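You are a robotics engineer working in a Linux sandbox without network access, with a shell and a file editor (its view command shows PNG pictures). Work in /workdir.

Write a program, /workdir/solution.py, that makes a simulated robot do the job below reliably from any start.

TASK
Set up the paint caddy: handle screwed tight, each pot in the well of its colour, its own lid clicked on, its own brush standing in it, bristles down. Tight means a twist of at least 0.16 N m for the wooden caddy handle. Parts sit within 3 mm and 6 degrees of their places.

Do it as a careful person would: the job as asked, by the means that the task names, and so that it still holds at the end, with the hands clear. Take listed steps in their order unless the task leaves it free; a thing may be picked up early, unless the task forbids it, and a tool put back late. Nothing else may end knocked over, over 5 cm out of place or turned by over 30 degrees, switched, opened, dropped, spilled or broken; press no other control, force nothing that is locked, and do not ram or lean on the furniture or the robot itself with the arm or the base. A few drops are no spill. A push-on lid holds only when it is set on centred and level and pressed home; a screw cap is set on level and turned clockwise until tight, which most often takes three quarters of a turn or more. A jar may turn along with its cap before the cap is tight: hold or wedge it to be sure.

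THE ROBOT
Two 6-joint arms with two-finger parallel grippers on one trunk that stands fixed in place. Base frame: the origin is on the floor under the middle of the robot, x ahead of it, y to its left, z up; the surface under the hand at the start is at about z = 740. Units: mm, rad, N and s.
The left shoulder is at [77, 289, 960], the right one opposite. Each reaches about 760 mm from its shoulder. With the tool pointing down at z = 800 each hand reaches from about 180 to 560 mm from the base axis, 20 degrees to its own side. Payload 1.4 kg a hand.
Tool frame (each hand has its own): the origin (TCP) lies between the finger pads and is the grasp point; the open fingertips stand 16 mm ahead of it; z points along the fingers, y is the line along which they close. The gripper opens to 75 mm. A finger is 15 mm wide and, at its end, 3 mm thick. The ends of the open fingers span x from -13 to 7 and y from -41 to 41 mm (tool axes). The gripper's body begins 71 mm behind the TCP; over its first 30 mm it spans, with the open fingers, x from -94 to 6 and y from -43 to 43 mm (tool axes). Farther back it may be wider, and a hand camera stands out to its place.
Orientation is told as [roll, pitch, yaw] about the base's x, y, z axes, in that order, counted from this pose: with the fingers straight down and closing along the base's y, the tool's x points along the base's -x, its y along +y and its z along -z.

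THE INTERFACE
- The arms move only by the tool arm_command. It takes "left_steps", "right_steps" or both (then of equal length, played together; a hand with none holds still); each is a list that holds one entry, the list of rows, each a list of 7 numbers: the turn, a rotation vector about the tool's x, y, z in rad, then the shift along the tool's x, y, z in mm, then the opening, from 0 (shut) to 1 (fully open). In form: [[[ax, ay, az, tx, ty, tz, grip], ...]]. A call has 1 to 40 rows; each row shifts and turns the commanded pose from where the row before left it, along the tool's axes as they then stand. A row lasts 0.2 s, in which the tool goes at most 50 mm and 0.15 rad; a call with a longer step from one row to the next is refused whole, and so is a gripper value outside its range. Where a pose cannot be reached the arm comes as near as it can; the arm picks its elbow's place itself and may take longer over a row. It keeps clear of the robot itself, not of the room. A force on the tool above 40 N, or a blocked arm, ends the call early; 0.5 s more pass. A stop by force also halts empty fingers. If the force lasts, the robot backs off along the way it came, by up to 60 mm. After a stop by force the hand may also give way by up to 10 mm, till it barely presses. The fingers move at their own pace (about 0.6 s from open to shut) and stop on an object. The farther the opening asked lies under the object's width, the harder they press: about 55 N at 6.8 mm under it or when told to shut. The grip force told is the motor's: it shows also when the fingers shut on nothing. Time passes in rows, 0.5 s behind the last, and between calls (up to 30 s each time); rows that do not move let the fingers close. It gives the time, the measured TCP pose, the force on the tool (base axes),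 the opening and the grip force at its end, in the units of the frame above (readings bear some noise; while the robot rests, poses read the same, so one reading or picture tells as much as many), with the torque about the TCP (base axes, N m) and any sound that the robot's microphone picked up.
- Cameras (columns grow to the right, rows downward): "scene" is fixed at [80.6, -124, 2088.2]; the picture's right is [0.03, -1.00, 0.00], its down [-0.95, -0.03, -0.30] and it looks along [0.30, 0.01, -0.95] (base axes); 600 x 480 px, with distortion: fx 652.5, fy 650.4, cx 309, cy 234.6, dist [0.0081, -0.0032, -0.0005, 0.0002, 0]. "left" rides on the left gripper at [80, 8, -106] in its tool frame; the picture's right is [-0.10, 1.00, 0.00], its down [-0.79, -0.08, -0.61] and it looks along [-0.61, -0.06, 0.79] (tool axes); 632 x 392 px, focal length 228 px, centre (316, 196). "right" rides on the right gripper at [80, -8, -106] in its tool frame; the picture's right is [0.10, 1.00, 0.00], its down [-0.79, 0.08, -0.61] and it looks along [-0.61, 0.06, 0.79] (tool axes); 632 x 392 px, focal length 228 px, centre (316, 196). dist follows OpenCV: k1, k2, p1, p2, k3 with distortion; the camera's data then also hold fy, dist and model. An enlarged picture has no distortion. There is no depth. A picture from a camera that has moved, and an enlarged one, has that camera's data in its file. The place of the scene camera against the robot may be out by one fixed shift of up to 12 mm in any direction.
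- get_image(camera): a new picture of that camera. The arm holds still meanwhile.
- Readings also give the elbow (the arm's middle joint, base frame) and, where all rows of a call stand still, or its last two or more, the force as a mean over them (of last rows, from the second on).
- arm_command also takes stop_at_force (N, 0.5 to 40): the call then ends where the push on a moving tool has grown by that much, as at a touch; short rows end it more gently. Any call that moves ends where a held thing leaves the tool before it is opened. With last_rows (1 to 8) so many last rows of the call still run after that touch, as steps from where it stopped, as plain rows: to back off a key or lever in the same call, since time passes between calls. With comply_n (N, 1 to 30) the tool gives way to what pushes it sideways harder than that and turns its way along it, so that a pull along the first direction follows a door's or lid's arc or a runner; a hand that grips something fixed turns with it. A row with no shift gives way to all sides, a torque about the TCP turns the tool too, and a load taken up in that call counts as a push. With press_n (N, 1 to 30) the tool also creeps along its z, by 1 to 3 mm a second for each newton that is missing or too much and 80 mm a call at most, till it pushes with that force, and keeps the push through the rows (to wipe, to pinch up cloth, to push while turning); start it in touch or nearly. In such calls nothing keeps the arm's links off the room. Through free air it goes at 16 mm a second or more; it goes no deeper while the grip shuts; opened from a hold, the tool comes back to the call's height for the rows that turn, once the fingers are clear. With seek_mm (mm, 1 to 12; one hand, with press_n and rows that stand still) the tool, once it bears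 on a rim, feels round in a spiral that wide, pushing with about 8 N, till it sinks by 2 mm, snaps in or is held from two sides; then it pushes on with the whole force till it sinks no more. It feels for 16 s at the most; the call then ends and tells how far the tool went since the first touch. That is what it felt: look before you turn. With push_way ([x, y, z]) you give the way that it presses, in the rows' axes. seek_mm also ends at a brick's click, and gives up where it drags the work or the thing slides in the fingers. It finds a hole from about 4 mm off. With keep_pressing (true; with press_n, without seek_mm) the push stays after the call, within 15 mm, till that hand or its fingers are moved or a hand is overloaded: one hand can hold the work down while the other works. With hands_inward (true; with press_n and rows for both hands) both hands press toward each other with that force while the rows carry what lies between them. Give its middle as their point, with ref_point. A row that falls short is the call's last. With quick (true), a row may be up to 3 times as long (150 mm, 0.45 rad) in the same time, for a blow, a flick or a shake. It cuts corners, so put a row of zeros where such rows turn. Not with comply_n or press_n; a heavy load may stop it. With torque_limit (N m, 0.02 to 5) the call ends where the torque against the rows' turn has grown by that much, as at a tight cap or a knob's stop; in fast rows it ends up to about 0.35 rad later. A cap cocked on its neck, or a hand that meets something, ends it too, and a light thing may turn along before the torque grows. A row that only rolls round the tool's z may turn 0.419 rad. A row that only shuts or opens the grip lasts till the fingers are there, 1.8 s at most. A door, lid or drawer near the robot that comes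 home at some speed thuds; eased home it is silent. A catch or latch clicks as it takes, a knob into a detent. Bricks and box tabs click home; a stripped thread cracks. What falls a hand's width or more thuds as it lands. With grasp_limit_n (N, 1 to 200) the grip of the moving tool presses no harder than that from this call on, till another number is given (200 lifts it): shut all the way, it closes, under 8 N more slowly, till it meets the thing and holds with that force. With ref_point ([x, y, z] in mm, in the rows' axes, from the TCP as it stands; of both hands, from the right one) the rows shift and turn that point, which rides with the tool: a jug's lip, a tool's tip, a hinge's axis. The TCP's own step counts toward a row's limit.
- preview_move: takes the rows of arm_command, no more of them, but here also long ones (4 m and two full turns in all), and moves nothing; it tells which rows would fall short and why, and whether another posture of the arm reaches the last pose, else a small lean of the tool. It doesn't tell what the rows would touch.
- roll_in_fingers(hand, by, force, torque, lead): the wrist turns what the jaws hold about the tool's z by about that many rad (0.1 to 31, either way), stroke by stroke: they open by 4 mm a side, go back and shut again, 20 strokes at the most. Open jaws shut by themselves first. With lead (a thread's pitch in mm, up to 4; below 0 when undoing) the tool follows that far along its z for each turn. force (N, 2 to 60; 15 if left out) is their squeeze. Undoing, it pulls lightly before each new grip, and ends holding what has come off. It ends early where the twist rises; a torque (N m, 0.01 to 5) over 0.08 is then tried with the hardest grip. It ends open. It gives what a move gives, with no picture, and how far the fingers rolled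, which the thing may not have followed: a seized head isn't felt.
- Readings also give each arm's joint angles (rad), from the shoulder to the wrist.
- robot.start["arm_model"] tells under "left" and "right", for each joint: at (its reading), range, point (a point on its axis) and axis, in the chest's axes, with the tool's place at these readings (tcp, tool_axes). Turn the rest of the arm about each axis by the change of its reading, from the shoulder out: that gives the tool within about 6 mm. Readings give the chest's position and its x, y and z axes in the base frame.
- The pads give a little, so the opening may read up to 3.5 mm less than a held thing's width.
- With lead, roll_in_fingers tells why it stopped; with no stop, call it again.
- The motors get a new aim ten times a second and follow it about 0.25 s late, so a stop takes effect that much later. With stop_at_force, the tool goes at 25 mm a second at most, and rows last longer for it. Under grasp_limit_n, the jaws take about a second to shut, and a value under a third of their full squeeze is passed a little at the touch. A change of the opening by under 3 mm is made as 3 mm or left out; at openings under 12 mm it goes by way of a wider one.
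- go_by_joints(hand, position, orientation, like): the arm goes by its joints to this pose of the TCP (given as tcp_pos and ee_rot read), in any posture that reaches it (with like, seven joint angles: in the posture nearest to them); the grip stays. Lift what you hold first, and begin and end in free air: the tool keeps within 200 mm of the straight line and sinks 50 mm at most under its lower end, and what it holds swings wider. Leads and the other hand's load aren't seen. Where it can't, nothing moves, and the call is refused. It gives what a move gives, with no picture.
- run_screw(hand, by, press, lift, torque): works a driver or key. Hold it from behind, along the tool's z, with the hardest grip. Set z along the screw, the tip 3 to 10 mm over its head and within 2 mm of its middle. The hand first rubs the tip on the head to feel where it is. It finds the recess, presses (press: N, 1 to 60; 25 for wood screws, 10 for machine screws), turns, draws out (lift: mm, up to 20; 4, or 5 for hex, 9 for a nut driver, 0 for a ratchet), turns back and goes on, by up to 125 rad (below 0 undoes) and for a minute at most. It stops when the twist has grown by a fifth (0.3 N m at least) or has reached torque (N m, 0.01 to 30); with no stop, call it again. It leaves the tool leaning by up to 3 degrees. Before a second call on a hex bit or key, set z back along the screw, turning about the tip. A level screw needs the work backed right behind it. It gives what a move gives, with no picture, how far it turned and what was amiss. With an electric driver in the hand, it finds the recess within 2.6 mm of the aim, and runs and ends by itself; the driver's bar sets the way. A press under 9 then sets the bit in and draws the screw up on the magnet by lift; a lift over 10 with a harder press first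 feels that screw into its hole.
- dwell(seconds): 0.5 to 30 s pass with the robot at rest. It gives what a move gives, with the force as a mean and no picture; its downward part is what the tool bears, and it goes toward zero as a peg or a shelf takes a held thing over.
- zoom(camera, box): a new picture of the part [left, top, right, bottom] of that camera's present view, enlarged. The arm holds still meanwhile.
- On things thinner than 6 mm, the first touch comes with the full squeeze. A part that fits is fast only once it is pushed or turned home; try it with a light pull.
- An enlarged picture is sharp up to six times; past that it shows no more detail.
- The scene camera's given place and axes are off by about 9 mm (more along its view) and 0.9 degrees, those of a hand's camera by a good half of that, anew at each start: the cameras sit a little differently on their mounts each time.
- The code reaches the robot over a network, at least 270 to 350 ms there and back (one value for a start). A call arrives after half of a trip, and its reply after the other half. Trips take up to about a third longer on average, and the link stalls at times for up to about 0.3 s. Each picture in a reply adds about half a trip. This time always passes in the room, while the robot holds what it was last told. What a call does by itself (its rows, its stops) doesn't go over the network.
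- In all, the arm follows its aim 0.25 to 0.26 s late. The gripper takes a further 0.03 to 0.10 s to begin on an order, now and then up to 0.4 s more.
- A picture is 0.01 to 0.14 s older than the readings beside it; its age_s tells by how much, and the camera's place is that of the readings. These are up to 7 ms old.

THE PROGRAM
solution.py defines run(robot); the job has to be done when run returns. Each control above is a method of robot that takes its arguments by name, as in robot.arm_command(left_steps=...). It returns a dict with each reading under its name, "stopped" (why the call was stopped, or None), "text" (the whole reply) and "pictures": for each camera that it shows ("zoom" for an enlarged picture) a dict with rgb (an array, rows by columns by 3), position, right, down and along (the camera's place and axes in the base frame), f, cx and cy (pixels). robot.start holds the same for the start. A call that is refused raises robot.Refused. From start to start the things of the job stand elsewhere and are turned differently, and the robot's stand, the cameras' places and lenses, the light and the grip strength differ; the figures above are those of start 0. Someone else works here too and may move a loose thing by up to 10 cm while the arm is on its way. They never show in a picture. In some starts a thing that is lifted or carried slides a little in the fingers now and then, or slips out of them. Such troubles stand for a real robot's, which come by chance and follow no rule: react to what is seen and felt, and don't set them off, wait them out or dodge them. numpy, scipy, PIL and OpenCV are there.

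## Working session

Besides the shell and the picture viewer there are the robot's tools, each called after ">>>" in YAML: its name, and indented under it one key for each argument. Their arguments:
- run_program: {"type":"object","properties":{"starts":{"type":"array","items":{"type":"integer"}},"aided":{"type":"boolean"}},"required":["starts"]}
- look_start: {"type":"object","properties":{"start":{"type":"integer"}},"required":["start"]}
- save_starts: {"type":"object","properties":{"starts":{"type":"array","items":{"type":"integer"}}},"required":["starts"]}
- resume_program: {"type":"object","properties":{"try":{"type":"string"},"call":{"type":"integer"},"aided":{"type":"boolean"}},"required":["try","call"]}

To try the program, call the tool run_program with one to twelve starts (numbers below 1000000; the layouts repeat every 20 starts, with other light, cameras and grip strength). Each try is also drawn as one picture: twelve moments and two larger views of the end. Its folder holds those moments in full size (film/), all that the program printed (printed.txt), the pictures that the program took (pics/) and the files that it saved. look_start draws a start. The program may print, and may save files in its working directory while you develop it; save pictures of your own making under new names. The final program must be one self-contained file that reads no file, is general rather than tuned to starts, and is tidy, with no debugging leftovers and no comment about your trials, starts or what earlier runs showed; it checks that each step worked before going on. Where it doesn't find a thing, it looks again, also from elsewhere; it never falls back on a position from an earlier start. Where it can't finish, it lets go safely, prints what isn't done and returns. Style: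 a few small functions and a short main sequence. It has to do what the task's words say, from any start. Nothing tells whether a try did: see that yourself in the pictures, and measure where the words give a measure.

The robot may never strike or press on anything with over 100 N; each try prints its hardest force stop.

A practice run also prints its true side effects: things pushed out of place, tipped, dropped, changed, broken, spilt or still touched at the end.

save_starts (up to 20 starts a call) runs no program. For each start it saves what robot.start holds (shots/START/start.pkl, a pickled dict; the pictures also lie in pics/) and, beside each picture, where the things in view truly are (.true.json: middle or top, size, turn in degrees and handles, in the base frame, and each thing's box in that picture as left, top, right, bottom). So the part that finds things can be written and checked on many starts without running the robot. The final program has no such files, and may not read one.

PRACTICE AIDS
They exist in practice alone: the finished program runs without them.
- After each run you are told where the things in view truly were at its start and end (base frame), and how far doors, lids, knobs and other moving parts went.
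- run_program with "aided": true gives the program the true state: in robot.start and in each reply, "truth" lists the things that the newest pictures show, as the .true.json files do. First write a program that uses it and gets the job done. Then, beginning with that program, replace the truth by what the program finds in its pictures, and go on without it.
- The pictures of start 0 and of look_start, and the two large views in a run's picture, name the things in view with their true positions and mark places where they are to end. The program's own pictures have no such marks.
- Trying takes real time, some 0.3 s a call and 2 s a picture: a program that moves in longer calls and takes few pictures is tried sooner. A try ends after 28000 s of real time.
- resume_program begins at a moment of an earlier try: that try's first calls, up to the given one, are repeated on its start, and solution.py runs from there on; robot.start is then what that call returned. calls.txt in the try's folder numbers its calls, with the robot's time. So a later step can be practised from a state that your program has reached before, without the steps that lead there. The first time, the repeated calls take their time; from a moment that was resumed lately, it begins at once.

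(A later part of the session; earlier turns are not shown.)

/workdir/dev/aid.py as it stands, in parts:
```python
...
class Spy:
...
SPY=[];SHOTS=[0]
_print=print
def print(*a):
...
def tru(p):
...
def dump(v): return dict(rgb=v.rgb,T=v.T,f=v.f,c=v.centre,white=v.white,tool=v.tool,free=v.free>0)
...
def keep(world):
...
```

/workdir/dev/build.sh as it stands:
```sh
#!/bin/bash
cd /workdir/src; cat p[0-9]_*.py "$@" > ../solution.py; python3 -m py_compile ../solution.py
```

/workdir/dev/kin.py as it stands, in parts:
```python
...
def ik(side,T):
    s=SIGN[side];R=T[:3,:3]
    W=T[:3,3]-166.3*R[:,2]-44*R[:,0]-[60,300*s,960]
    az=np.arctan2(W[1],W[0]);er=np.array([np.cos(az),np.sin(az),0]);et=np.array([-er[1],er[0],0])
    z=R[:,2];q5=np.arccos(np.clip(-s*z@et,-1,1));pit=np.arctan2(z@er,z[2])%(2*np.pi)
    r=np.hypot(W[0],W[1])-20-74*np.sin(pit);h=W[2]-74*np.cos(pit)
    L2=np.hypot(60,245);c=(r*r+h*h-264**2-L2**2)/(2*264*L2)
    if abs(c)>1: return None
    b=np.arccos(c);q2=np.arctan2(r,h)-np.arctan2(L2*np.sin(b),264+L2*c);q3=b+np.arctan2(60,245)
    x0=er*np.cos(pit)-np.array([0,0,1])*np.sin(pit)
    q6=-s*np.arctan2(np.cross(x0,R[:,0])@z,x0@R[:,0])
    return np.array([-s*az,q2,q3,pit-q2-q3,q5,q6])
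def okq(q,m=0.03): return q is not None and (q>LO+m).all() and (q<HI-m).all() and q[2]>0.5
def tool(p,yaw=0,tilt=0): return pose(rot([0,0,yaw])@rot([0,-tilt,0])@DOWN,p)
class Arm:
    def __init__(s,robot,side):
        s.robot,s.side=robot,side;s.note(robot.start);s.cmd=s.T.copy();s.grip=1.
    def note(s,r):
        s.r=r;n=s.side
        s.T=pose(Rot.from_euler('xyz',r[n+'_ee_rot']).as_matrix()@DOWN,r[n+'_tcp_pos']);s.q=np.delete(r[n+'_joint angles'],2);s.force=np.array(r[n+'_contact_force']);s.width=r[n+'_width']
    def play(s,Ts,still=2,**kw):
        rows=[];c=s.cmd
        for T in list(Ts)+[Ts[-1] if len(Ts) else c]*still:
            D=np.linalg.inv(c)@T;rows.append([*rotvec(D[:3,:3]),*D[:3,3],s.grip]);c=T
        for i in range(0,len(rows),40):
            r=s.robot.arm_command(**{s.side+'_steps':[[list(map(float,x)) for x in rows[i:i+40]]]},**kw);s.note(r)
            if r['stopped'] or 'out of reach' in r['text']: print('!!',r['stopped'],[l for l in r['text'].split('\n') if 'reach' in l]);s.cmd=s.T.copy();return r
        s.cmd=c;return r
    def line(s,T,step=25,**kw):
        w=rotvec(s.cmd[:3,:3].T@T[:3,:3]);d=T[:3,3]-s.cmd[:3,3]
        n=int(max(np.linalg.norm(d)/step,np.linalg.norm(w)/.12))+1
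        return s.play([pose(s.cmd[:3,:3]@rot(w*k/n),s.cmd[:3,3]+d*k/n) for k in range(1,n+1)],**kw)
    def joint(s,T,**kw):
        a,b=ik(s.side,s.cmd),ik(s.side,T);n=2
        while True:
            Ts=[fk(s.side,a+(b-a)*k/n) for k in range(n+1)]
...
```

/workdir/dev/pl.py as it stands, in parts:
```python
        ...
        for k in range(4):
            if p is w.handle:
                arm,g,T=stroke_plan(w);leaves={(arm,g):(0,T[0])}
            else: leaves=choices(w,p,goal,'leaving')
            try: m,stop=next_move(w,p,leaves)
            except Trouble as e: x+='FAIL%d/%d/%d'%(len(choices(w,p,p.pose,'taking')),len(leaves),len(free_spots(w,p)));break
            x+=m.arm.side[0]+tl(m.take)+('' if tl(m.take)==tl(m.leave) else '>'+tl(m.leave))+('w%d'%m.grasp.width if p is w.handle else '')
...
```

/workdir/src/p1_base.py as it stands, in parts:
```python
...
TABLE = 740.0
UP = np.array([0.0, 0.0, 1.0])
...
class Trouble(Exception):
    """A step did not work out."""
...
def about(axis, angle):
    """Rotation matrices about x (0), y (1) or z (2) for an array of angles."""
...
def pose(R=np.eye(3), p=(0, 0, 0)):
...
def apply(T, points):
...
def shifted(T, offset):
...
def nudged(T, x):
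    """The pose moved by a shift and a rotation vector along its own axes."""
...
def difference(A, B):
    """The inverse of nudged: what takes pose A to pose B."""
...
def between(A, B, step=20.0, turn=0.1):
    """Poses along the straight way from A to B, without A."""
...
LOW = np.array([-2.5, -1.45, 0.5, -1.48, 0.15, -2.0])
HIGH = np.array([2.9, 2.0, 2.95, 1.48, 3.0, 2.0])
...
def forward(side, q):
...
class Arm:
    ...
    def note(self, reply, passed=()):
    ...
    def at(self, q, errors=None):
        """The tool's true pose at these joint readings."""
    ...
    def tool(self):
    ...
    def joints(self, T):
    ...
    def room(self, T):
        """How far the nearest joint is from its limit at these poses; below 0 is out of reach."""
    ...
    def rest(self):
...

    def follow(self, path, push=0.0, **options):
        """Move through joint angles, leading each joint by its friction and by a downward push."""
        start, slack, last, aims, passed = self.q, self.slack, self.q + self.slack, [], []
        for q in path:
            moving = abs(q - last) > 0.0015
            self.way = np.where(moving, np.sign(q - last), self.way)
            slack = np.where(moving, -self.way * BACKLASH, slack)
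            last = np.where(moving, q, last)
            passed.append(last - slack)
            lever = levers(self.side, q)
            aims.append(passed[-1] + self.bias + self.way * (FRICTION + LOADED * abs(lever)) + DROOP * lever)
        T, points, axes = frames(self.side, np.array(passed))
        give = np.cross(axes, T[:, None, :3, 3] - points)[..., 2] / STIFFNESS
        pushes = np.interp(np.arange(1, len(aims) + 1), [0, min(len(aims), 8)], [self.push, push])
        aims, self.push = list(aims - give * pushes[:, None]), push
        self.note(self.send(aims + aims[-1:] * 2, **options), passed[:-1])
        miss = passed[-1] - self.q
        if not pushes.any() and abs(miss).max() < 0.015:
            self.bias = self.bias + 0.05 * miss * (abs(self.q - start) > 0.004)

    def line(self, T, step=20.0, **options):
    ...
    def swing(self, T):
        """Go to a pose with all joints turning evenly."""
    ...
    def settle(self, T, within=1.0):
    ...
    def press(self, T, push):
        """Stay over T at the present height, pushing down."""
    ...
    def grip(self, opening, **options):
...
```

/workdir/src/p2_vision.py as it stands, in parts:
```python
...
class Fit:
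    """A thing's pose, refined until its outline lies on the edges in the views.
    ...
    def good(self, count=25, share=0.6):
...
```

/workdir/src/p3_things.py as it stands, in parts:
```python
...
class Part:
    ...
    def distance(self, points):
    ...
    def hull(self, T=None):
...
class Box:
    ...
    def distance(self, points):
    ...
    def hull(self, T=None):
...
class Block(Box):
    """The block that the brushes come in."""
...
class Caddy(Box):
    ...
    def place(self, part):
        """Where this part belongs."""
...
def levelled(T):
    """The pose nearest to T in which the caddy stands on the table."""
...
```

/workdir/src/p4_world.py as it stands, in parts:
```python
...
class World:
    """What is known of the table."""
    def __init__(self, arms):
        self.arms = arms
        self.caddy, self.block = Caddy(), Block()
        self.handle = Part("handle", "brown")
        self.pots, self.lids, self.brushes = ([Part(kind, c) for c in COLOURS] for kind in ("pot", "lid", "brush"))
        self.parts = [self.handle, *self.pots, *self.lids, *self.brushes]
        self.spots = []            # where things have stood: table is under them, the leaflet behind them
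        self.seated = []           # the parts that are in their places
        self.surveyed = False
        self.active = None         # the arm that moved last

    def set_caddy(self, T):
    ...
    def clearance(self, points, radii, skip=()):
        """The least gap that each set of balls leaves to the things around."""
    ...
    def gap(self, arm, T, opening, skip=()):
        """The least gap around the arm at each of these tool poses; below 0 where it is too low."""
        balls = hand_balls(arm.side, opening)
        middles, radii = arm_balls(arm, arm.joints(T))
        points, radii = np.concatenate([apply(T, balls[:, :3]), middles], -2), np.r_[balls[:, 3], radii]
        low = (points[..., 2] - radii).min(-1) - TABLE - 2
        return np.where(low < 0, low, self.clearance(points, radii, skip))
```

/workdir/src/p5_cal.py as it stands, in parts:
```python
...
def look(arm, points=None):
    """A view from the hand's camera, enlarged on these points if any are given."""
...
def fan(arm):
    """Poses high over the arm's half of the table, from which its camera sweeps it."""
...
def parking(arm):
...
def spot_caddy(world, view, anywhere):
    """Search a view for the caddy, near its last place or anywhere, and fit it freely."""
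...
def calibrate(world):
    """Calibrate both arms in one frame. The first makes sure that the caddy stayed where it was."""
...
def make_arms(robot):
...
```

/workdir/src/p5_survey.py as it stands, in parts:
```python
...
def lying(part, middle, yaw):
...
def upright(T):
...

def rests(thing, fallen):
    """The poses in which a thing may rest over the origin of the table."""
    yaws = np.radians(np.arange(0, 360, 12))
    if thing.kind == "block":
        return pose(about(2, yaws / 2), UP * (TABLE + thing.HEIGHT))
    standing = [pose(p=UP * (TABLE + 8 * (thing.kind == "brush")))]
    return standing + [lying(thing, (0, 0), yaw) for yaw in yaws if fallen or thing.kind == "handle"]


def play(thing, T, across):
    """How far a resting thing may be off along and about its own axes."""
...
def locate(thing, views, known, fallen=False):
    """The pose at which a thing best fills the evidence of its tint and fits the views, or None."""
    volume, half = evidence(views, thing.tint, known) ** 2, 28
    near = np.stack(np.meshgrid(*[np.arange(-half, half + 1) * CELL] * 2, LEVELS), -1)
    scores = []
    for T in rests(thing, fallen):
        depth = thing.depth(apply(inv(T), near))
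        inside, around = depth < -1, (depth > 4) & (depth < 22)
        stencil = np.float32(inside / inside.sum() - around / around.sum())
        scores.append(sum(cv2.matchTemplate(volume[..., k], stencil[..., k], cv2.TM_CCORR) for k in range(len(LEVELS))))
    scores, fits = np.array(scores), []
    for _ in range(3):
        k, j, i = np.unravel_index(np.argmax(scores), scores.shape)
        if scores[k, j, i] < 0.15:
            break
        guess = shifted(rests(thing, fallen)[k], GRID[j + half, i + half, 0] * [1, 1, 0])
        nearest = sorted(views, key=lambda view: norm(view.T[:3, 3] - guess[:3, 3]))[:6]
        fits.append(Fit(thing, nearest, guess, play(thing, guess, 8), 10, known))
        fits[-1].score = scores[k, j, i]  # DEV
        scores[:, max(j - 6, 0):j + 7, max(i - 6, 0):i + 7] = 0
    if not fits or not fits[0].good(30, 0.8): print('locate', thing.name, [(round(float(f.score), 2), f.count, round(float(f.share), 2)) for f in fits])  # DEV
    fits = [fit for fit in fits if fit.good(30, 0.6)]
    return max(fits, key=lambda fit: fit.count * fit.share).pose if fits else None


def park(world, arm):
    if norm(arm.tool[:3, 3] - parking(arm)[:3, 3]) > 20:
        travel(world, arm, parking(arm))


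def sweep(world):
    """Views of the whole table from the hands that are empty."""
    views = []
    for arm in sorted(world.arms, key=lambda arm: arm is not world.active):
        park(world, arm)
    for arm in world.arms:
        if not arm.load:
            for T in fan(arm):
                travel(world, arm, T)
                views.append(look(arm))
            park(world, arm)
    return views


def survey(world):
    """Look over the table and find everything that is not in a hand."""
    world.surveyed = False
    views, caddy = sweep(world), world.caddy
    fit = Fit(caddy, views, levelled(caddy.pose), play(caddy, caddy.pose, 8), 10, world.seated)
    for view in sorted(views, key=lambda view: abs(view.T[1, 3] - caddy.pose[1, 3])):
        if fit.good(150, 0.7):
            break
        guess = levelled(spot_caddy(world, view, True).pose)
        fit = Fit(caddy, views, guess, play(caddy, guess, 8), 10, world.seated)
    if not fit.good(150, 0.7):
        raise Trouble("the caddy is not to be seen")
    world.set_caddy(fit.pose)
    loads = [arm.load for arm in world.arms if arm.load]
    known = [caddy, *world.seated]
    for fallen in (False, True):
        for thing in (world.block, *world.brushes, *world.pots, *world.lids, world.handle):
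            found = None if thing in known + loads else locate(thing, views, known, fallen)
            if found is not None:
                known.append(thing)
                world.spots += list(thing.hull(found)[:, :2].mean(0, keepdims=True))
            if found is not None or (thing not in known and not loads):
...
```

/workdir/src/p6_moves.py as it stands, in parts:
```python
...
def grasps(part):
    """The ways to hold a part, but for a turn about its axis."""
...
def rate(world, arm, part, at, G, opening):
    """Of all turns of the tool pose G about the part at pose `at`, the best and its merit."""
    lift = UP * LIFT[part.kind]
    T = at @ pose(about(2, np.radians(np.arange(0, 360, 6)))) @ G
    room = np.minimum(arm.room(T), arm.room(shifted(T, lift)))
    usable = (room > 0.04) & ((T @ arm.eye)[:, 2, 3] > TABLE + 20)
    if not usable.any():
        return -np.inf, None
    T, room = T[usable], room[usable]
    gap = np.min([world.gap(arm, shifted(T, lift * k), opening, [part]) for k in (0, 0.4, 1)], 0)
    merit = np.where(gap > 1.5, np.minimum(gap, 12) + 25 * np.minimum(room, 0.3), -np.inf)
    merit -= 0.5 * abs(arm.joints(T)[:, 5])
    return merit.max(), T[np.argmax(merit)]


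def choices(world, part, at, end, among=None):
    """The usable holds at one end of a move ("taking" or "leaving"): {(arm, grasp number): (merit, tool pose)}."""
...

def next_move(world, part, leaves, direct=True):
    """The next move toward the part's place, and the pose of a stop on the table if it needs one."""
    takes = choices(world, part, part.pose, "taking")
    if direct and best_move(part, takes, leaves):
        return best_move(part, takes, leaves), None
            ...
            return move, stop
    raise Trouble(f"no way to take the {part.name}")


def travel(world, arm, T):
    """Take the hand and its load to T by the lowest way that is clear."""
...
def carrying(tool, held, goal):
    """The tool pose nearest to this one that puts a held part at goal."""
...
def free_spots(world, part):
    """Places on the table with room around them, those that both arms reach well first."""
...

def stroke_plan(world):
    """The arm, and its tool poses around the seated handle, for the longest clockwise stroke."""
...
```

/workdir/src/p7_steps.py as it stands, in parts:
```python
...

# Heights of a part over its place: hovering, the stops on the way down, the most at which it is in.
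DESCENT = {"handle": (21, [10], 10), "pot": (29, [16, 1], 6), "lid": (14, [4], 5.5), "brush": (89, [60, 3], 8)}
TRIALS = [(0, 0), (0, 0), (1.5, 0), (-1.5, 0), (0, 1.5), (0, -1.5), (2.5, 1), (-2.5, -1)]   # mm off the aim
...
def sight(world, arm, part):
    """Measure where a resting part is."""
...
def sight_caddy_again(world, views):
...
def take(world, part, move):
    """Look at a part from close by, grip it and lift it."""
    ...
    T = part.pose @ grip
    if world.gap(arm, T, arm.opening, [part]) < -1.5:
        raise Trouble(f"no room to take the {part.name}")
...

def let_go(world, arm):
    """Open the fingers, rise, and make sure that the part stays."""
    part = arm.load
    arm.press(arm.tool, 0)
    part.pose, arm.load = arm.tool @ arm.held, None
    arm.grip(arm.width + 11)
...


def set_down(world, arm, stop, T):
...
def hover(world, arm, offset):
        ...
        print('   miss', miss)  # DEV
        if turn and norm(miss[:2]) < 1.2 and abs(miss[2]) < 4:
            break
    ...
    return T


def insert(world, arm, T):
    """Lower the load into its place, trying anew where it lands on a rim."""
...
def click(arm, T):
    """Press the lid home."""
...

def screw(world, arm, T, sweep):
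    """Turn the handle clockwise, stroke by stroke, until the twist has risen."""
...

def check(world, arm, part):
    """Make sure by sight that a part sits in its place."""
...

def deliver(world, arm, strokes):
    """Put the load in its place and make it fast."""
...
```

```bash
cd /workdir; cat runs/024*/log.txt | cut -c1-170
```

```text
#6 grip 20 -0.04 -168.7 35.0 ([478.0, 33.0, 827.0], -170.0, 0) ([472.0, 34.0, 764.0], -92.0, 0) 
#8 55 0.25 -172.0 35.0 ([478.0, 33.0, 827.0], -170.0, 0) ([472.0, 34.0, 764.0], -92.0, 0) 
#10 50 0.13 -178.0 35.0 ([478.0, 33.0, 827.0], -170.0, 0) ([472.0, 34.0, 764.0], -92.0, 0) 
#12 45 0.23 177.4 34.8 ([478.0, 33.0, 827.0], -170.0, 0) ([472.0, 34.0, 764.0], -92.0, 0) 
#14 40 0.42 173.4 34.8 ([478.0, 34.0, 827.0], -170.0, 0) ([472.0, 34.0, 764.0], -92.0, 0) 
#16 35 0.33 167.9 35.0 ([478.0, 34.0, 827.0], -171.0, 0) ([472.0, 34.0, 764.0], -93.0, 0) 
#18 30 0.26 162.7 35.0 ([477.0, 34.0, 827.0], -171.0, 0) ([471.0, 34.0, 764.0], -93.0, 0) 
#20 25 0.17 157.3 34.8 ([477.0, 34.0, 827.0], -171.0, 0) ([471.0, 34.0, 764.0], -93.0, 0) 
#23 open 0.02 131.0 55.9 ([477.0, 34.0, 827.0], -171.0, 0) ([471.0, 34.0, 764.0], -93.0, 0) 
#27 grip 28 -0.05 -168.9 34.8 ([477.0, 34.0, 827.0], -171.0, 0) ([471.0, 34.0, 764.0], -93.0, 0) 
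#29 55 0.47 -171.6 34.8 ([477.0, 34.0, 827.0], -171.0, 0) ([471.0, 34.0, 764.0], -93.0, 0) 
#31 50 0.36 -177.2 34.8 ([477.0, 34.0, 827.0], -171.0, 0) ([471.0, 34.0, 764.0], -93.0, 0) 
#33 45 0.3 177.9 34.5 ([477.0, 34.0, 827.0], -171.0, 0) ([471.0, 34.0, 764.0], -93.0, 0) 
#35 40 0.45 173.8 34.5 ([475.0, 35.0, 827.0], -173.0, 0) ([469.0, 35.0, 764.0], -95.0, 0) 
#37 35 0.53 169.3 34.5 ([474.0, 36.0, 827.0], -176.0, 0) ([468.0, 37.0, 764.0], -98.0, 0) 
#39 30 0.48 164.1 34.8 ([474.0, 36.0, 827.0], -176.0, 0) ([468.0, 37.0, 764.0], -98.0, 0) 
#41 25 0.29 157.7 34.8 ([472.0, 38.0, 827.0], 179.0, 0) ([466.0, 39.0, 764.0], -103.0, 0) 
#44 open 0.03 131.1 55.9 ([472.0, 38.0, 827.0], 179.0, 0) ([466.0, 39.0, 764.0], -103.0, 0) 
#48 grip 36 -0.05 -168.9 34.3 ([473.0, 37.0, 827.0], 179.0, 0) ([467.0, 38.0, 764.0], -103.0, 0) 
#50 55 0.58 -171.2 34.3 ([473.0, 37.0, 827.0], 179.0, 0) ([467.0, 38.0, 764.0], -103.0, 0) 
#52 50 0.6 -176.0 34.3 ([472.0, 37.0, 827.0], 175.0, 0) ([467.0, 39.0, 764.0], -107.0, 0) 
#54 45 0.71 -179.9 34.5 ([472.0, 37.0, 827.0], 175.0, 0) ([467.0, 39.0, 764.0], -107.0, 0) 
#56 40 0.55 174.0 34.3 ([472.0, 38.0, 827.0], 171.0, 0) ([466.0, 40.0, 764.0], -111.0, 0) 
#58 35 0.08 166.3 34.3 ([471.0, 40.0, 827.0], 164.0, 0) ([465.0, 43.0, 764.0], -118.0, 0) 
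#60 30 0.07 161.6 34.3 ([470.0, 41.0, 827.0], 159.0, 0) ([465.0, 44.0, 764.0], -123.0, 0) 
#62 25 0.22 157.2 34.3 ([470.0, 42.0, 827.0], 155.0, 0) ([465.0, 46.0, 764.0], -127.0, 0) 
#65 open 0.02 131.1 56.3 ([470.0, 42.0, 827.0], 155.0, 0) ([465.0, 46.0, 764.0], -127.0, 0) 
#69 grip 200 -0.02 -168.8 34.3 ([471.0, 39.0, 827.0], 155.0, 0) ([466.0, 42.0, 764.0], -127.0, 0) 
#71 55 0.7 -170.6 34.1 ([471.0, 39.0, 827.0], 155.0, 0) ([466.0, 42.0, 764.0], -127.0, 0) 
#73 50 0.75 -175.1 34.1 ([471.0, 39.0, 827.0], 151.0, 0) ([466.0, 43.0, 764.0], -131.0, 0) 
#75 45 0.82 -179.6 34.1 ([471.0, 40.0, 827.0], 147.0, 0) ([466.0, 44.0, 764.0], -135.0, 0) 
#77 40 0.65 174.5 34.1 ([471.0, 41.0, 827.0], 142.0, 0) ([467.0, 46.0, 764.0], -140.0, 0) 
#79 35 0.62 169.6 34.1 ([471.0, 42.0, 827.0], 137.0, 0) ([468.0, 47.0, 764.0], -145.0, 0) 
#81 30 0.48 163.8 34.1 ([471.0, 44.0, 827.0], 132.0, 0) ([468.0, 49.0, 764.0], -150.0, 0) 
#83 25 0.39 158.1 34.1 ([471.0, 45.0, 827.0], 126.0, 0) ([468.0, 51.0, 764.0], -156.0, 0) 
#86 open 0.04 131.0 56.1 ([471.0, 45.0, 827.0], 126.0, 0) ([468.0, 51.0, 764.0], -156.0, 0) 
```

```bash
cd /workdir; cat > dev/e13.py <<'E'

def anchor(a):
    T=forward(a.side,a.q)
    r=a.robot.go_by_joints(hand=a.side,position=T[:3,3].round(1).tolist(),orientation=Rotation.from_matrix(T[:3,:3]@about(1,np.pi)).as_euler('xyz').round(3).tolist(),like=np.insert(a.q,2,0).tolist())
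    q=a.q;a.rest();a.note(r);print('anchored',(a.q-q)*1000,r['clock'])
def probe(a,tag):
    M=[]
    for T in fan(a)[::2]:
        for sg in (1,-1):
            q=a.joints(T);a.bias*=0;a.swing(a.at(q+sg*.05));a.follow(np.linspace(q+sg*.05,q,5)[1:]);M.append(difference(T,a.tool)*[1,1,1,1e3,1e3,1e3])
    print(tag,np.array(M).reshape(-1,2,6).mean(1).round(1).tolist())
def run(robot):
    robot=Spy(robot);w=World(make_arms(robot));a=w.arms[0]
    for x in w.arms: x.swing(parking(x))
    probe(a,'start');a.swing(parking(a));anchor(a);probe(a,'anchored');a.swing(parking(a))
    a.commanded=nudged(a.commanded,[4,-3,-5,.01,-.015,.01]);probe(a,'corrupt');a.swing(parking(a));anchor(a);probe(a,'anchored')
    a.swing(parking(a))
    try: a.follow(a.joints(between(a.tool,fan(a)[3],40)),stop_at_force=.5)
    except Trouble as t: print(t)
    probe(a,'after stop');a.swing(parking(a));anchor(a);probe(a,'anchored')
E
dev/build.sh ../dev/aid.py ../dev/e13.py
```

```text
(no output)
```

>>> run_program:
  starts: [22]
  aided: true

```text
start 22: the program ran to its end; ended at 254 s after 107 calls; force stops 0; side effects: none; picture: runs/025_start22/film.png
truly, at the start (base frame, mm): paint caddy middle [472.0, 36.0, 764.0], turned -92.0 degrees; red paint pot middle [529.0, 262.0, 771.0], turned -19.0 degrees; red chubby brush middle [433.0, -250.0, 822.0], turned -78.0 degrees; yellow paint pot middle [520.0, 428.0, 771.0], turned 75.0 degrees; yellow chubby brush middle [442.0, -295.0, 822.0], turned -78.0 degrees; green paint pot middle [652.0, 279.0, 771.0], turned -166.0 degrees; green chubby brush middle [452.0, -340.0, 822.0], turned -78.0 degrees; blue paint pot middle [612.0, 116.0, 771.0], turned 43.0 degrees; blue chubby brush middle [423.0,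 -205.0, 822.0], turned -78.0 degrees; wooden caddy handle middle [273.0, 174.0, 757.0], turned -115.0 degrees; red funnel lid middle [331.0, -96.0, 751.0], turned -93.0 degrees; yellow funnel lid middle [435.0, 363.0, 751.0], turned 174.0 degrees; green funnel lid middle [365.0, 170.0, 751.0], turned 73.0 degrees; blue funnel lid middle [598.0, -60.0, 751.0], turned 64.0 degrees; brush block middle [438.0, -273.0, 764.0], turned -78.0 degrees
truly, at the end (base frame, mm): paint caddy middle [472.0, 36.0, 764.0], turned -92.0 degrees; red paint pot middle [529.0, 262.0, 771.0], turned -19.0 degrees; red chubby brush middle [433.0, -250.0, 822.0], turned -78.0 degrees; yellow paint pot middle [520.0, 428.0, 771.0], turned 75.0 degrees; yellow chubby brush middle [442.0, -295.0, 822.0], turned -78.0 degrees; green paint pot middle [652.0, 279.0, 771.0], turned -166.0 degrees; green chubby brush middle [452.0, -340.0, 822.0], turned -78.0 degrees; blue paint pot middle [612.0, 116.0, 771.0], turned 43.0 degrees; blue chubby brush middle [423.0, -205.0, 822.0], turned -78.0 degrees; wooden caddy handle middle [273.0, 174.0, 757.0], turned -115.0 degrees; red funnel lid middle [331.0, -96.0, 751.0], turned -93.0 degrees; yellow funnel lid middle [435.0, 363.0, 751.0], turned 174.0 degrees; green funnel lid middle [365.0, 170.0, 751.0], turned 73.0 degrees; blue funnel lid middle [598.0, -60.0, 751.0], turned 64.0 degrees; brush block middle [438.0, -273.0, 764.0], turned -78.0 degrees
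```

```bash
cd /workdir; cat runs/025*/log.txt | cut -c1-220; grep -A3 go_by runs/025*/replies.txt | head -8 | cut -c1-300
```

```text
#18 start [[-0.1, 0.8, -0.3, -1.3, -0.5, 1.5], [0.4, 0.1, -1.0, 0.6, -2.5, -2.0], [0.5, -0.2, -0.4, -0.8, 2.6, -1.4], [-0.6, 0.7, -0.2, -1.7, -2.4, 2.5]]
#20 anchored [ 0.5 -0.2  1.  -0.8  0.2  0.5] 49.1
#36 anchored [[0.1, 0.1, 0.3, 0.7, -0.5, 0.5], [0.6, 1.0, -0.2, 0.6, -1.0, 1.5], [-0.3, -0.0, -0.3, -0.8, -0.8, 0.4], [-0.1, -0.2, -0.7, -1.7, -3.4, 0.0]]
#53 corrupt [[-3.7, 5.3, 4.5, -1.4, 15.5, -14.0], [1.0, 7.7, 5.6, -1.1, 14.5, -9.2], [-0.2, 9.2, 6.7, -0.4, 16.9, -12.3], [-3.6, 7.9, 1.9, 8.7, 11.1, -9.8]]
#55 anchored [ 1.2  1.6 -0.9  1.3  0.3  0.1] 133.0
#71 anchored [[0.3, 0.8, 0.4, -2.3, -1.0, 1.5], [0.2, 0.0, -0.8, -1.7, -1.5, -0.7], [-0.4, 0.5, -0.5, 0.2, 0.2, 3.0], [-0.8, 0.5, -0.4, -0.7, -1.5, -1.0]]
#73    STOPPED stopped in row 1 (left hand): the force on the tool changed by as much as was asked; the commanded pose now lies on the row's line, as far along as the tool got
#73 the left arm was stopped: stopped in row 1 (left hand): the force on the tool changed by as much as was asked; the commanded pose now lies on the row's line, as far along as the tool got
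#89 after stop [[0.1, 2.4, -1.0, -6.8, -14.3, -3.1], [-1.5, 3.9, -3.0, -10.5, -8.9, 0.9], [-1.6, 3.4, -0.2, -13.3, -11.7, 2.0], [-0.8, 3.3, 3.2, -13.3, -8.9, -4.0]]
#91 anchored [ 0.9  0.6 -0.1 -0.5  0.3  0.8] 217.5
#107 anchored [[0.3, -0.2, 0.2, 0.2, 2.0, -3.0], [-0.7, 0.3, -1.0, -1.7, 1.0, 0.2], [-0.5, 0.0, 0.5, 1.1, 3.3, 1.6], [-0.4, 0.2, -0.5, -2.2, 0.0, 1.5]]
#20 go_by_joints {'hand': 'left', 'position': [239.3, 500.4, 1042.6], 'orientation': [0.002, -0.311, 0.698], 'like': [-0.8445760503004711, -0.1021719778491127, 0.0, 1.6636617372691487, 1.2719513566355545, 1.528068550202103, -0.13962562460312236]}
clock: 49.1
left_tcp_pos: [239.4, 500.3, 1042.4]
left_ee_rot: [0.002, -0.311, 0.698]
--
#55 go_by_joints {'hand': 'left', 'position': [241.5, 506.4, 1039.6], 'orientation': [0.009, -0.299, 0.71], 'like': [-0.8475688875271133, -0.07271462048219157, 0.0, 1.647906564208001, 1.2688813737541027, 1.5393123675410751, -0.13149448305943495]}
clock: 133.0
left_tcp_pos: [241.7, 506.2, 1039.4]
```

```bash
cd /workdir; cp -r src src_old2; python3 - <<'E'
def sub(f,a,b):
    s=open('src/'+f).read();assert s.count(a)==1,(f,a,s.count(a));open('src/'+f,'w').write(s.replace(a,b))
sub('p1_base.py','''    def follow(self, path, push=0.0, **options):''','''    def anchor(self):
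        """Make the commanded pose known again, which a stop leaves in doubt. Needs free air."""
        self.rest()
        T = self.commanded
        angles = Rotation.from_matrix(T[:3, :3] @ about(1, np.pi)).as_euler("xyz")
        self.note(self.robot.go_by_joints(hand=self.side, position=T[:3, 3].tolist(), orientation=angles.tolist(),
                                          like=np.insert(self.q, 2, 0).tolist()))

    def follow(self, path, push=0.0, **options):''')
sub('p1_base.py','''        for q in path:
            moving''','''        for q in np.clip(path, LOW, HIGH):
            moving''')
sub('p4_world.py','''        """The least gap around the arm at each of these tool poses; below 0 where it is too low."""''','''        """The least gap around the arm at each of these tool poses; that to the table counts fourfold."""''')
sub('p4_world.py','''        low = (points[..., 2] - radii).min(-1) - TABLE - 2
        return np.where(low < 0, low, self.clearance(points, radii, skip))''','''        return np.minimum(4 * ((points[..., 2] - radii).min(-1) - TABLE), self.clearance(points, radii, skip))''')
sub('p5_survey.py','''def rests(thing, fallen):''','''def grounded(thing, T, guess):
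    """The pose nearest to T in which the thing rests as it does in the guess."""
    if thing.kind == "block":
        return shifted(levelled(T), UP * (Block.HEIGHT - Caddy.HEIGHT))
    middle = apply(T, UP * thing.length / 2)
    if abs(guess[2, 2]) > 0.9:
        return pose(guess[:3, :3], [*middle[:2], guess[2, 3]])
    return lying(thing, middle, np.arctan2(-T[1, 2], -T[0, 2]))


def rests(thing, fallen):''')
sub('p5_survey.py','''        fits[-1].score = scores[k, j, i]  # DEV
''','''        fits[-1].pose = grounded(thing, fits[-1].pose, guess)
        fits[-1].score = scores[k, j, i]  # DEV
''')
s=open('src/p5_survey.py').read()
s=s[:s.index('def park(')]+'''def park(world, arm):
    if norm(arm.tool[:3, 3] - parking(arm)[:3, 3]) > 20:
        travel(world, arm, parking(arm))
        arm.anchor()


def sweep(world):
    """Views of the whole table."""
    views = []
    for arm in sorted(world.arms, key=lambda arm: arm is not world.active):
        park(world, arm)
    for arm in world.arms:
        arm.opening = 75.0
        for T in fan(arm):
            travel(world, arm, T)
            views.append(look(arm))
        park(world, arm)
    return views


def locate_caddy(world, views):
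    caddy, guess = world.caddy, levelled(world.caddy.pose)
    for view in sorted(views, key=lambda view: abs(view.T[1, 3] - caddy.pose[1, 3])):
        world.set_caddy(guess)
        fit = Fit(caddy, views, guess, play(caddy, guess, 8), 10, world.seated)
        if fit.good(150, 0.7):
            return world.set_caddy(fit.pose)
        guess = levelled(spot_caddy(world, view, True).pose)
    raise Trouble("the caddy is not to be seen")


def fit_in_place(world, part, views, others):
    return Fit(part, views, world.caddy.place(part), [2, 2, 4, 0.04, 0.04, 0], 6, others)


def survey(world):
    """Look over the table and find everything."""
    world.surveyed = False
    views = sweep(world)
    pickle.dump([dump(v) for v in views], open('views%03d.pkl' % SPY[0].n, 'wb')); keep(world)  # DEV
    locate_caddy(world, views)
    for part in list(world.seated):
        fit = fit_in_place(world, part, views, [world.caddy, *world.seated])
        print('  seated', part.name, fit.count, round(fit.share, 2), difference(part.pose, fit.pose)[:3], tru(part))  # DEV
        if fit.visible > 40 and fit.share < 0.4:
            world.seated.remove(part)
    known = [world.caddy, *world.seated]
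    for fallen in (False, True):
        for thing in (world.block, *world.brushes, *world.pots, *world.lids, world.handle):
            if thing in known:
                continue
            thing.pose = locate(thing, views, known, fallen)
            if thing.pose is not None:
                world.spots.append(thing.hull().mean(0)[:2])
            elif thing is not world.block and not fallen:
                fit = fit_in_place(world, thing, views, known)
                thing.pose = fit.pose if fit.good(40, 0.7) else None
            known += [thing] * (thing.pose is not None)
            if thing.pose is not None: print('  found', thing.name, apply(thing.pose, UP * getattr(thing, 'length', 0) / 2), round(thing.pose[2, 2], 2), tru(thing))  # DEV
    world.spots += list(apply(world.caddy.pose, list(product((-150, -50, 50, 150), (-40, 40), [0])))[:, :2])
    world.surveyed = True
'''
open('src/p5_survey.py','w').write(s)

sub('p6_moves.py','''    gap = np.min([world.gap(arm, shifted(T, lift * k), opening, [part]) for k in (0, 0.4, 1)], 0)
''','''    gap = np.full(len(T), np.inf)
    for share in (0, 0.4, 1):
        clear = gap > 1.5
        if clear.any():
            gap[clear] = np.minimum(gap[clear], world.gap(arm, shifted(T[clear], lift * share), opening, [part]))
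''')
sub('p6_moves.py','''def next_move(world, part, leaves, direct=True):
    """The next move toward the part's place, and the pose of a stop on the table if it needs one."""
    takes = choices(world, part, part.pose, "taking")
''','''def last_holds(world, part):
    """The holds with which a part can be put in its place."""
    if part is not world.handle:
        return choices(world, part, world.caddy.place(part), "leaving")
    merits = {}
    for arm, (k, grasp) in product(world.arms, enumerate(grasps(part))):
        run = stroke(world, arm, grasp.pose) if grasp.width > 30 else []
        if len(run):
            merits[arm, k] = min(len(run), 20) - 2 * grasp.cost, run[0]
    return dict(sorted(merits.items(), key=lambda item: -item[1][0])[:1])


def next_move(world, part, direct):
    """The next move toward the part's place and the pose of its stop on the table, if it needs one."""
    takes, leaves = choices(world, part, part.pose, "taking"), last_holds(world, part)
    if not takes or not leaves:
        return None
''')
sub('p6_moves.py','''    raise Trouble(f"no way to take the {part.name}")
''','''    return None


def stranded(world, part):
    """Whether a part would be hard to take once those before it are in place."""
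    earlier = world.parts[:world.parts.index(part)]
    poses = [other.pose for other in earlier]
    for other in earlier:
        other.pose = world.caddy.place(other)
    takes = choices(world, part, part.pose, "taking")
    for other, T in zip(earlier, poses):
        other.pose = T
    return len(takes) < 2


def blocker(world, part):
    """A lid or bare pot without which this part could be moved."""
    fixed = [part] + [thing for lid, pot in zip(world.lids, world.pots) if lid in world.seated for thing in (lid, pot)]
    movable = [other for other in world.pots + world.lids if other not in fixed and other.pose is not None]
    ends = np.array([part.pose[:3, 3], world.caddy.place(part)[:3, 3]])
    for other in sorted(movable, key=lambda other: other.distance(ends).min())[:4]:
        T, other.pose = other.pose, None
        way = next_move(world, part, True)
        other.pose = T
        if way and next_move(world, other, False):
            return other
    raise Trouble(f"there is no way to move the {part.name}")
''')
s=open('src/p6_moves.py').read()
s=s[:s.index('def stroke_plan(')]+'''def stroke(world, arm, G):
    """The longest clockwise run of tool poses around the seated handle, 5 degrees apart, for a hold G."""
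    T = pose(about(2, np.radians(np.arange(350, -350, -5))), world.caddy.place(world.handle)[:3, 3]) @ G
    free = np.minimum(arm.room(T), arm.room(shifted(T, UP * 45))) > 0.07
    if free.any():
        free[free] = world.gap(arm, T[free], 60, [world.handle]) > 8
    run = max(np.split(np.arange(len(T)), np.flatnonzero(np.diff(free)) + 1), key=lambda run: free[run].sum())
    spare = max(len(run) - 21, 0) // 2
    return T[run[spare:len(run) - spare]] if free[run].sum() > 5 else []
'''
open('src/p6_moves.py','w').write(s)

sub('p7_steps.py','''    if world.gap(arm, T, arm.opening, [part]) < -1.5:''','''    if arm.room(T) < 0 or world.gap(arm, shifted(T, UP * (move.take - T)[2, 3]), arm.opening, [part]) < -2.5:''')
sub('p7_steps.py','''# Heights of a part over its place: hovering, the stops on the way down, the most at which it is in.
''','''AIM = {"handle": 1.0, "pot": 2.2, "lid": 1.3, "brush": 2.2}       # how near over its place a part must hover
# Heights of a part over its place: hovering, the stops on the way down, the most at which it is in.
''')
sub('p7_steps.py','''        if turn and norm(miss[:2]) < 1.2 and abs(miss[2]) < 4:''','''        if turn and norm(miss[:2]) < AIM[arm.load.kind] and abs(miss[2]) < 5:''')
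sub('p7_steps.py','''    let_go(world, arm)
    part.pose[2, 3] = stop[2, 3]
    sight(world, arm, part)
''','''    let_go(world, arm)
    part.pose = grounded(part, part.pose, stop)
    sight(world, arm, part)
    part.pose = grounded(part, part.pose, stop)
''')
s=open('src/p7_steps.py').read()
a,b=s.index('def screw('),s.index('def check(')
s=s[:a]+'''def turn_once(arm, arc, running):
    """One stroke, in a grip light enough to slip. Where the twist rises, a firm nudge tells if it is tight."""
    twists = []
    for piece in np.array_split(np.arange(1, len(arc) - 1), (len(arc) - 2) // 3):
        arm.follow(arm.joints(arc[piece]), 5)
        twists.append(arm.twist)
        if arm.twist - np.median(running) > 0.12:
            arm.grip(0, grasp_limit_n=40)
            arm.follow(arm.joints(between(arc[piece[-1]], arc[piece[-1] + 1], turn=0.03)), 5)
            print('nudge', np.round(np.array(twists) * 100), arm.twist)  # DEV
            if arm.twist - np.median(running) > 0.27:
                return True
            arm.grip(0, grasp_limit_n=20)
        running.append(twists[-1])
    print('stroke', np.round(np.array(twists) * 100), arm.tool[:3, 3] - arc[-2][:3, 3], arm.force, arm.width)  # DEV
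    return False


def screw(world, arm, T, steps):
    """Turn the handle clockwise from T, stroke by stroke, until it is tight."""
    handle, held, running = world.handle, arm.held, [0.08]
    arm.load = None
    for count in range(int(450 / steps) + 2):
        seat = world.caddy.place(handle)
        T, axis = carrying(T, held, shifted(seat, UP * 3)), pose(p=seat[:3, 3])
        arc = axis @ pose(about(2, np.radians(-5 * np.arange(steps)))) @ inv(axis) @ T
        if count:
            arm.settle(T)
        arm.grip(0, grasp_limit_n=20)
        if not 30 < arm.width < 39:
            raise Trouble("the fingers missed the handle")
        if turn_once(arm, arc, running):
            arm.load = handle
            return
        arm.press(arc[-2], 0)
        arm.grip(56)
        arm.follow(arm.joints(np.concatenate([arc[-2::-2], [T]])))
        handle.pose = shifted(seat, UP * 2)
        sight_caddy_again(world, [look(arm)])
        print('   ', tru(handle))  # DEV
    raise Trouble("the handle does not get tight")


'''+s[b:]
s=s[:s.index('def deliver(')]+'''def deliver(world, arm):
    """Put the load in its place and make it fast."""
    part = arm.load
    if part is world.handle:
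        run = stroke(world, arm, inv(arm.held))
        T = run[0] if len(run) else None
    else:
        _, T = rate(world, arm, part, world.caddy.place(part), inv(arm.held), arm.width + 9)
    if T is None:
        raise Trouble(f"no room to place the {part.name}")
    T = insert(world, arm, T)
    if part.kind == "handle":
        screw(world, arm, T, len(run))
    if part.kind == "lid":
        click(arm, T)
    world.seated.append(part)
    let_go(world, arm)
    check(world, arm, part)


def advance(world, part, direct=True):
    """Move a part once: to its place if allowed and possible, else to a better spot on the table."""
    keep(world)  # DEV
    if part.pose is None:
        raise Trouble(f"the {part.name} is not to be seen")
    way = next_move(world, part, direct)
    if way is None:
        advance(world, blocker(world, part), False)
        way = next_move(world, part, direct and part.kind == "handle")
    if way is None:
        raise Trouble(f"there is no way to move the {part.name}")
    move, stop = way
    print('=====', part.name, move.arm.side, 'tilt', np.degrees(np.arccos(-move.take[2, 2])).round(), 'stop', stop if stop is None else stop[:3, 3])  # DEV
    if part in world.seated:
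        world.seated.remove(part)
    take(world, part, move)
    if stop is None:
        deliver(world, move.arm)
    else:
        set_down(world, move.arm, stop, move.leave)


def put_down(world, arm):
    """Free the hand by setting its load on the table, as it is held."""
    part, options = arm.load, []
    for spot in free_spots(world, part):
        stops = [pose(p=spot)] * (part.kind != "brush") + [lying(part, spot, yaw) for yaw in np.arange(8) * np.pi / 4]
        for stop in stops:
            merit, T = rate(world, arm, part, stop, inv(arm.held), arm.width + 9)
            options.append((merit + 30 * upright(stop), stop, T))
    merit, stop, T = max(options, key=lambda option: option[0])
    if T is None:
        raise Trouble(f"there is nowhere to put the {part.name} down")
    set_down(world, arm, stop, T)


def back_off(world):
    """After a setback, get the hand that was at work empty and clear."""
    arm = world.active
    if arm.load and arm.width < 2 * arm.load.profile[:, 1].min() - 5:
        arm.load = None
    if arm.load:
        arm.line(shifted(arm.tool, UP * 20), 5)
        put_down(world, arm)
    elif arm.tool[2, 3] < 930:
        arm.grip(max(arm.opening, arm.width + 11))
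        arm.line(shifted(arm.tool, UP * 45), 6)
'''
open('src/p7_steps.py','w').write(s)
open('src/p8_main.py','w').write('''

# ---------------------------------------------------------------- the job

def assemble(world):
    """Bring forward what would get hemmed in, then put every part in its place, in order."""
    for part in world.pots + world.lids:
        if part not in world.seated and part.pose is not None and stranded(world, part):
            advance(world, part, False)
    for _ in range(30):
        todo = [part for part in world.parts if part not in world.seated]
        if todo:
            advance(world, todo[0])


def work(world, setbacks=10):
    """Look, assemble and look again, until a look finds everything in place."""
    for _ in range(setbacks):
        try:
            back_off(world)
            survey(world)
            if len(world.seated) == len(world.parts):
                return
            assemble(world)
        except (Trouble, world.active.robot.Refused) as trouble:
            print("Setback:", trouble)
            _print("Setback:", trouble); keep(world)  # DEV


def run(robot):
    robot = Spy(robot)  # DEV
    world = World(make_arms(robot))
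    try:
        calibrate(world)
        work(world)
    except (Trouble, robot.Refused) as trouble:
        print("Giving up:", trouble)
    _print("Not done:", [part.name for part in world.parts if part not in world.seated])
''')
sub('p4_world.py','''        self.active = None         # the arm that moved last''','''        self.active = arms[0]      # the arm that moved last''')
E
sed -i 's/if p is w.handle:$/if 0:/; s/else: leaves=choices(w,p,goal,.leaving.)/else: leaves=[]/; s/try: m,stop=next_move(w,p,leaves)/try: m,stop=next_move(w,p,True)/; s/except Trouble as e/except TypeError as e/' dev/pl.py
dev/build.sh ../dev/aid.py; timeout 500 python3 dev/pl.py 13 "[1]" 3 6 8 9
```

```text
3 1 r22>75w35^l22w35 l15 l29 r29 l37 l15 l15 r22 r22 r75 r37 r22 r22 21.8
6 1 r17>15w35_r14>75w35^r52w35 l15^r37 l15^r59 l22^r52 r52 l45^r37 r45 r45 r45 r52 r45 r45 r52 35.9
8 1 r20>67w35^r22w35 r45 r52 l29^r37 l15^r22 r22 r29 r22 r22 r29 r22 r22 r22 27.3
9 1 r9>7w35_l16>75w35^l22w35 l0 l7 l59 l37 l22 l29 r22 l37 r75 r52 r45 r45 26.9
```

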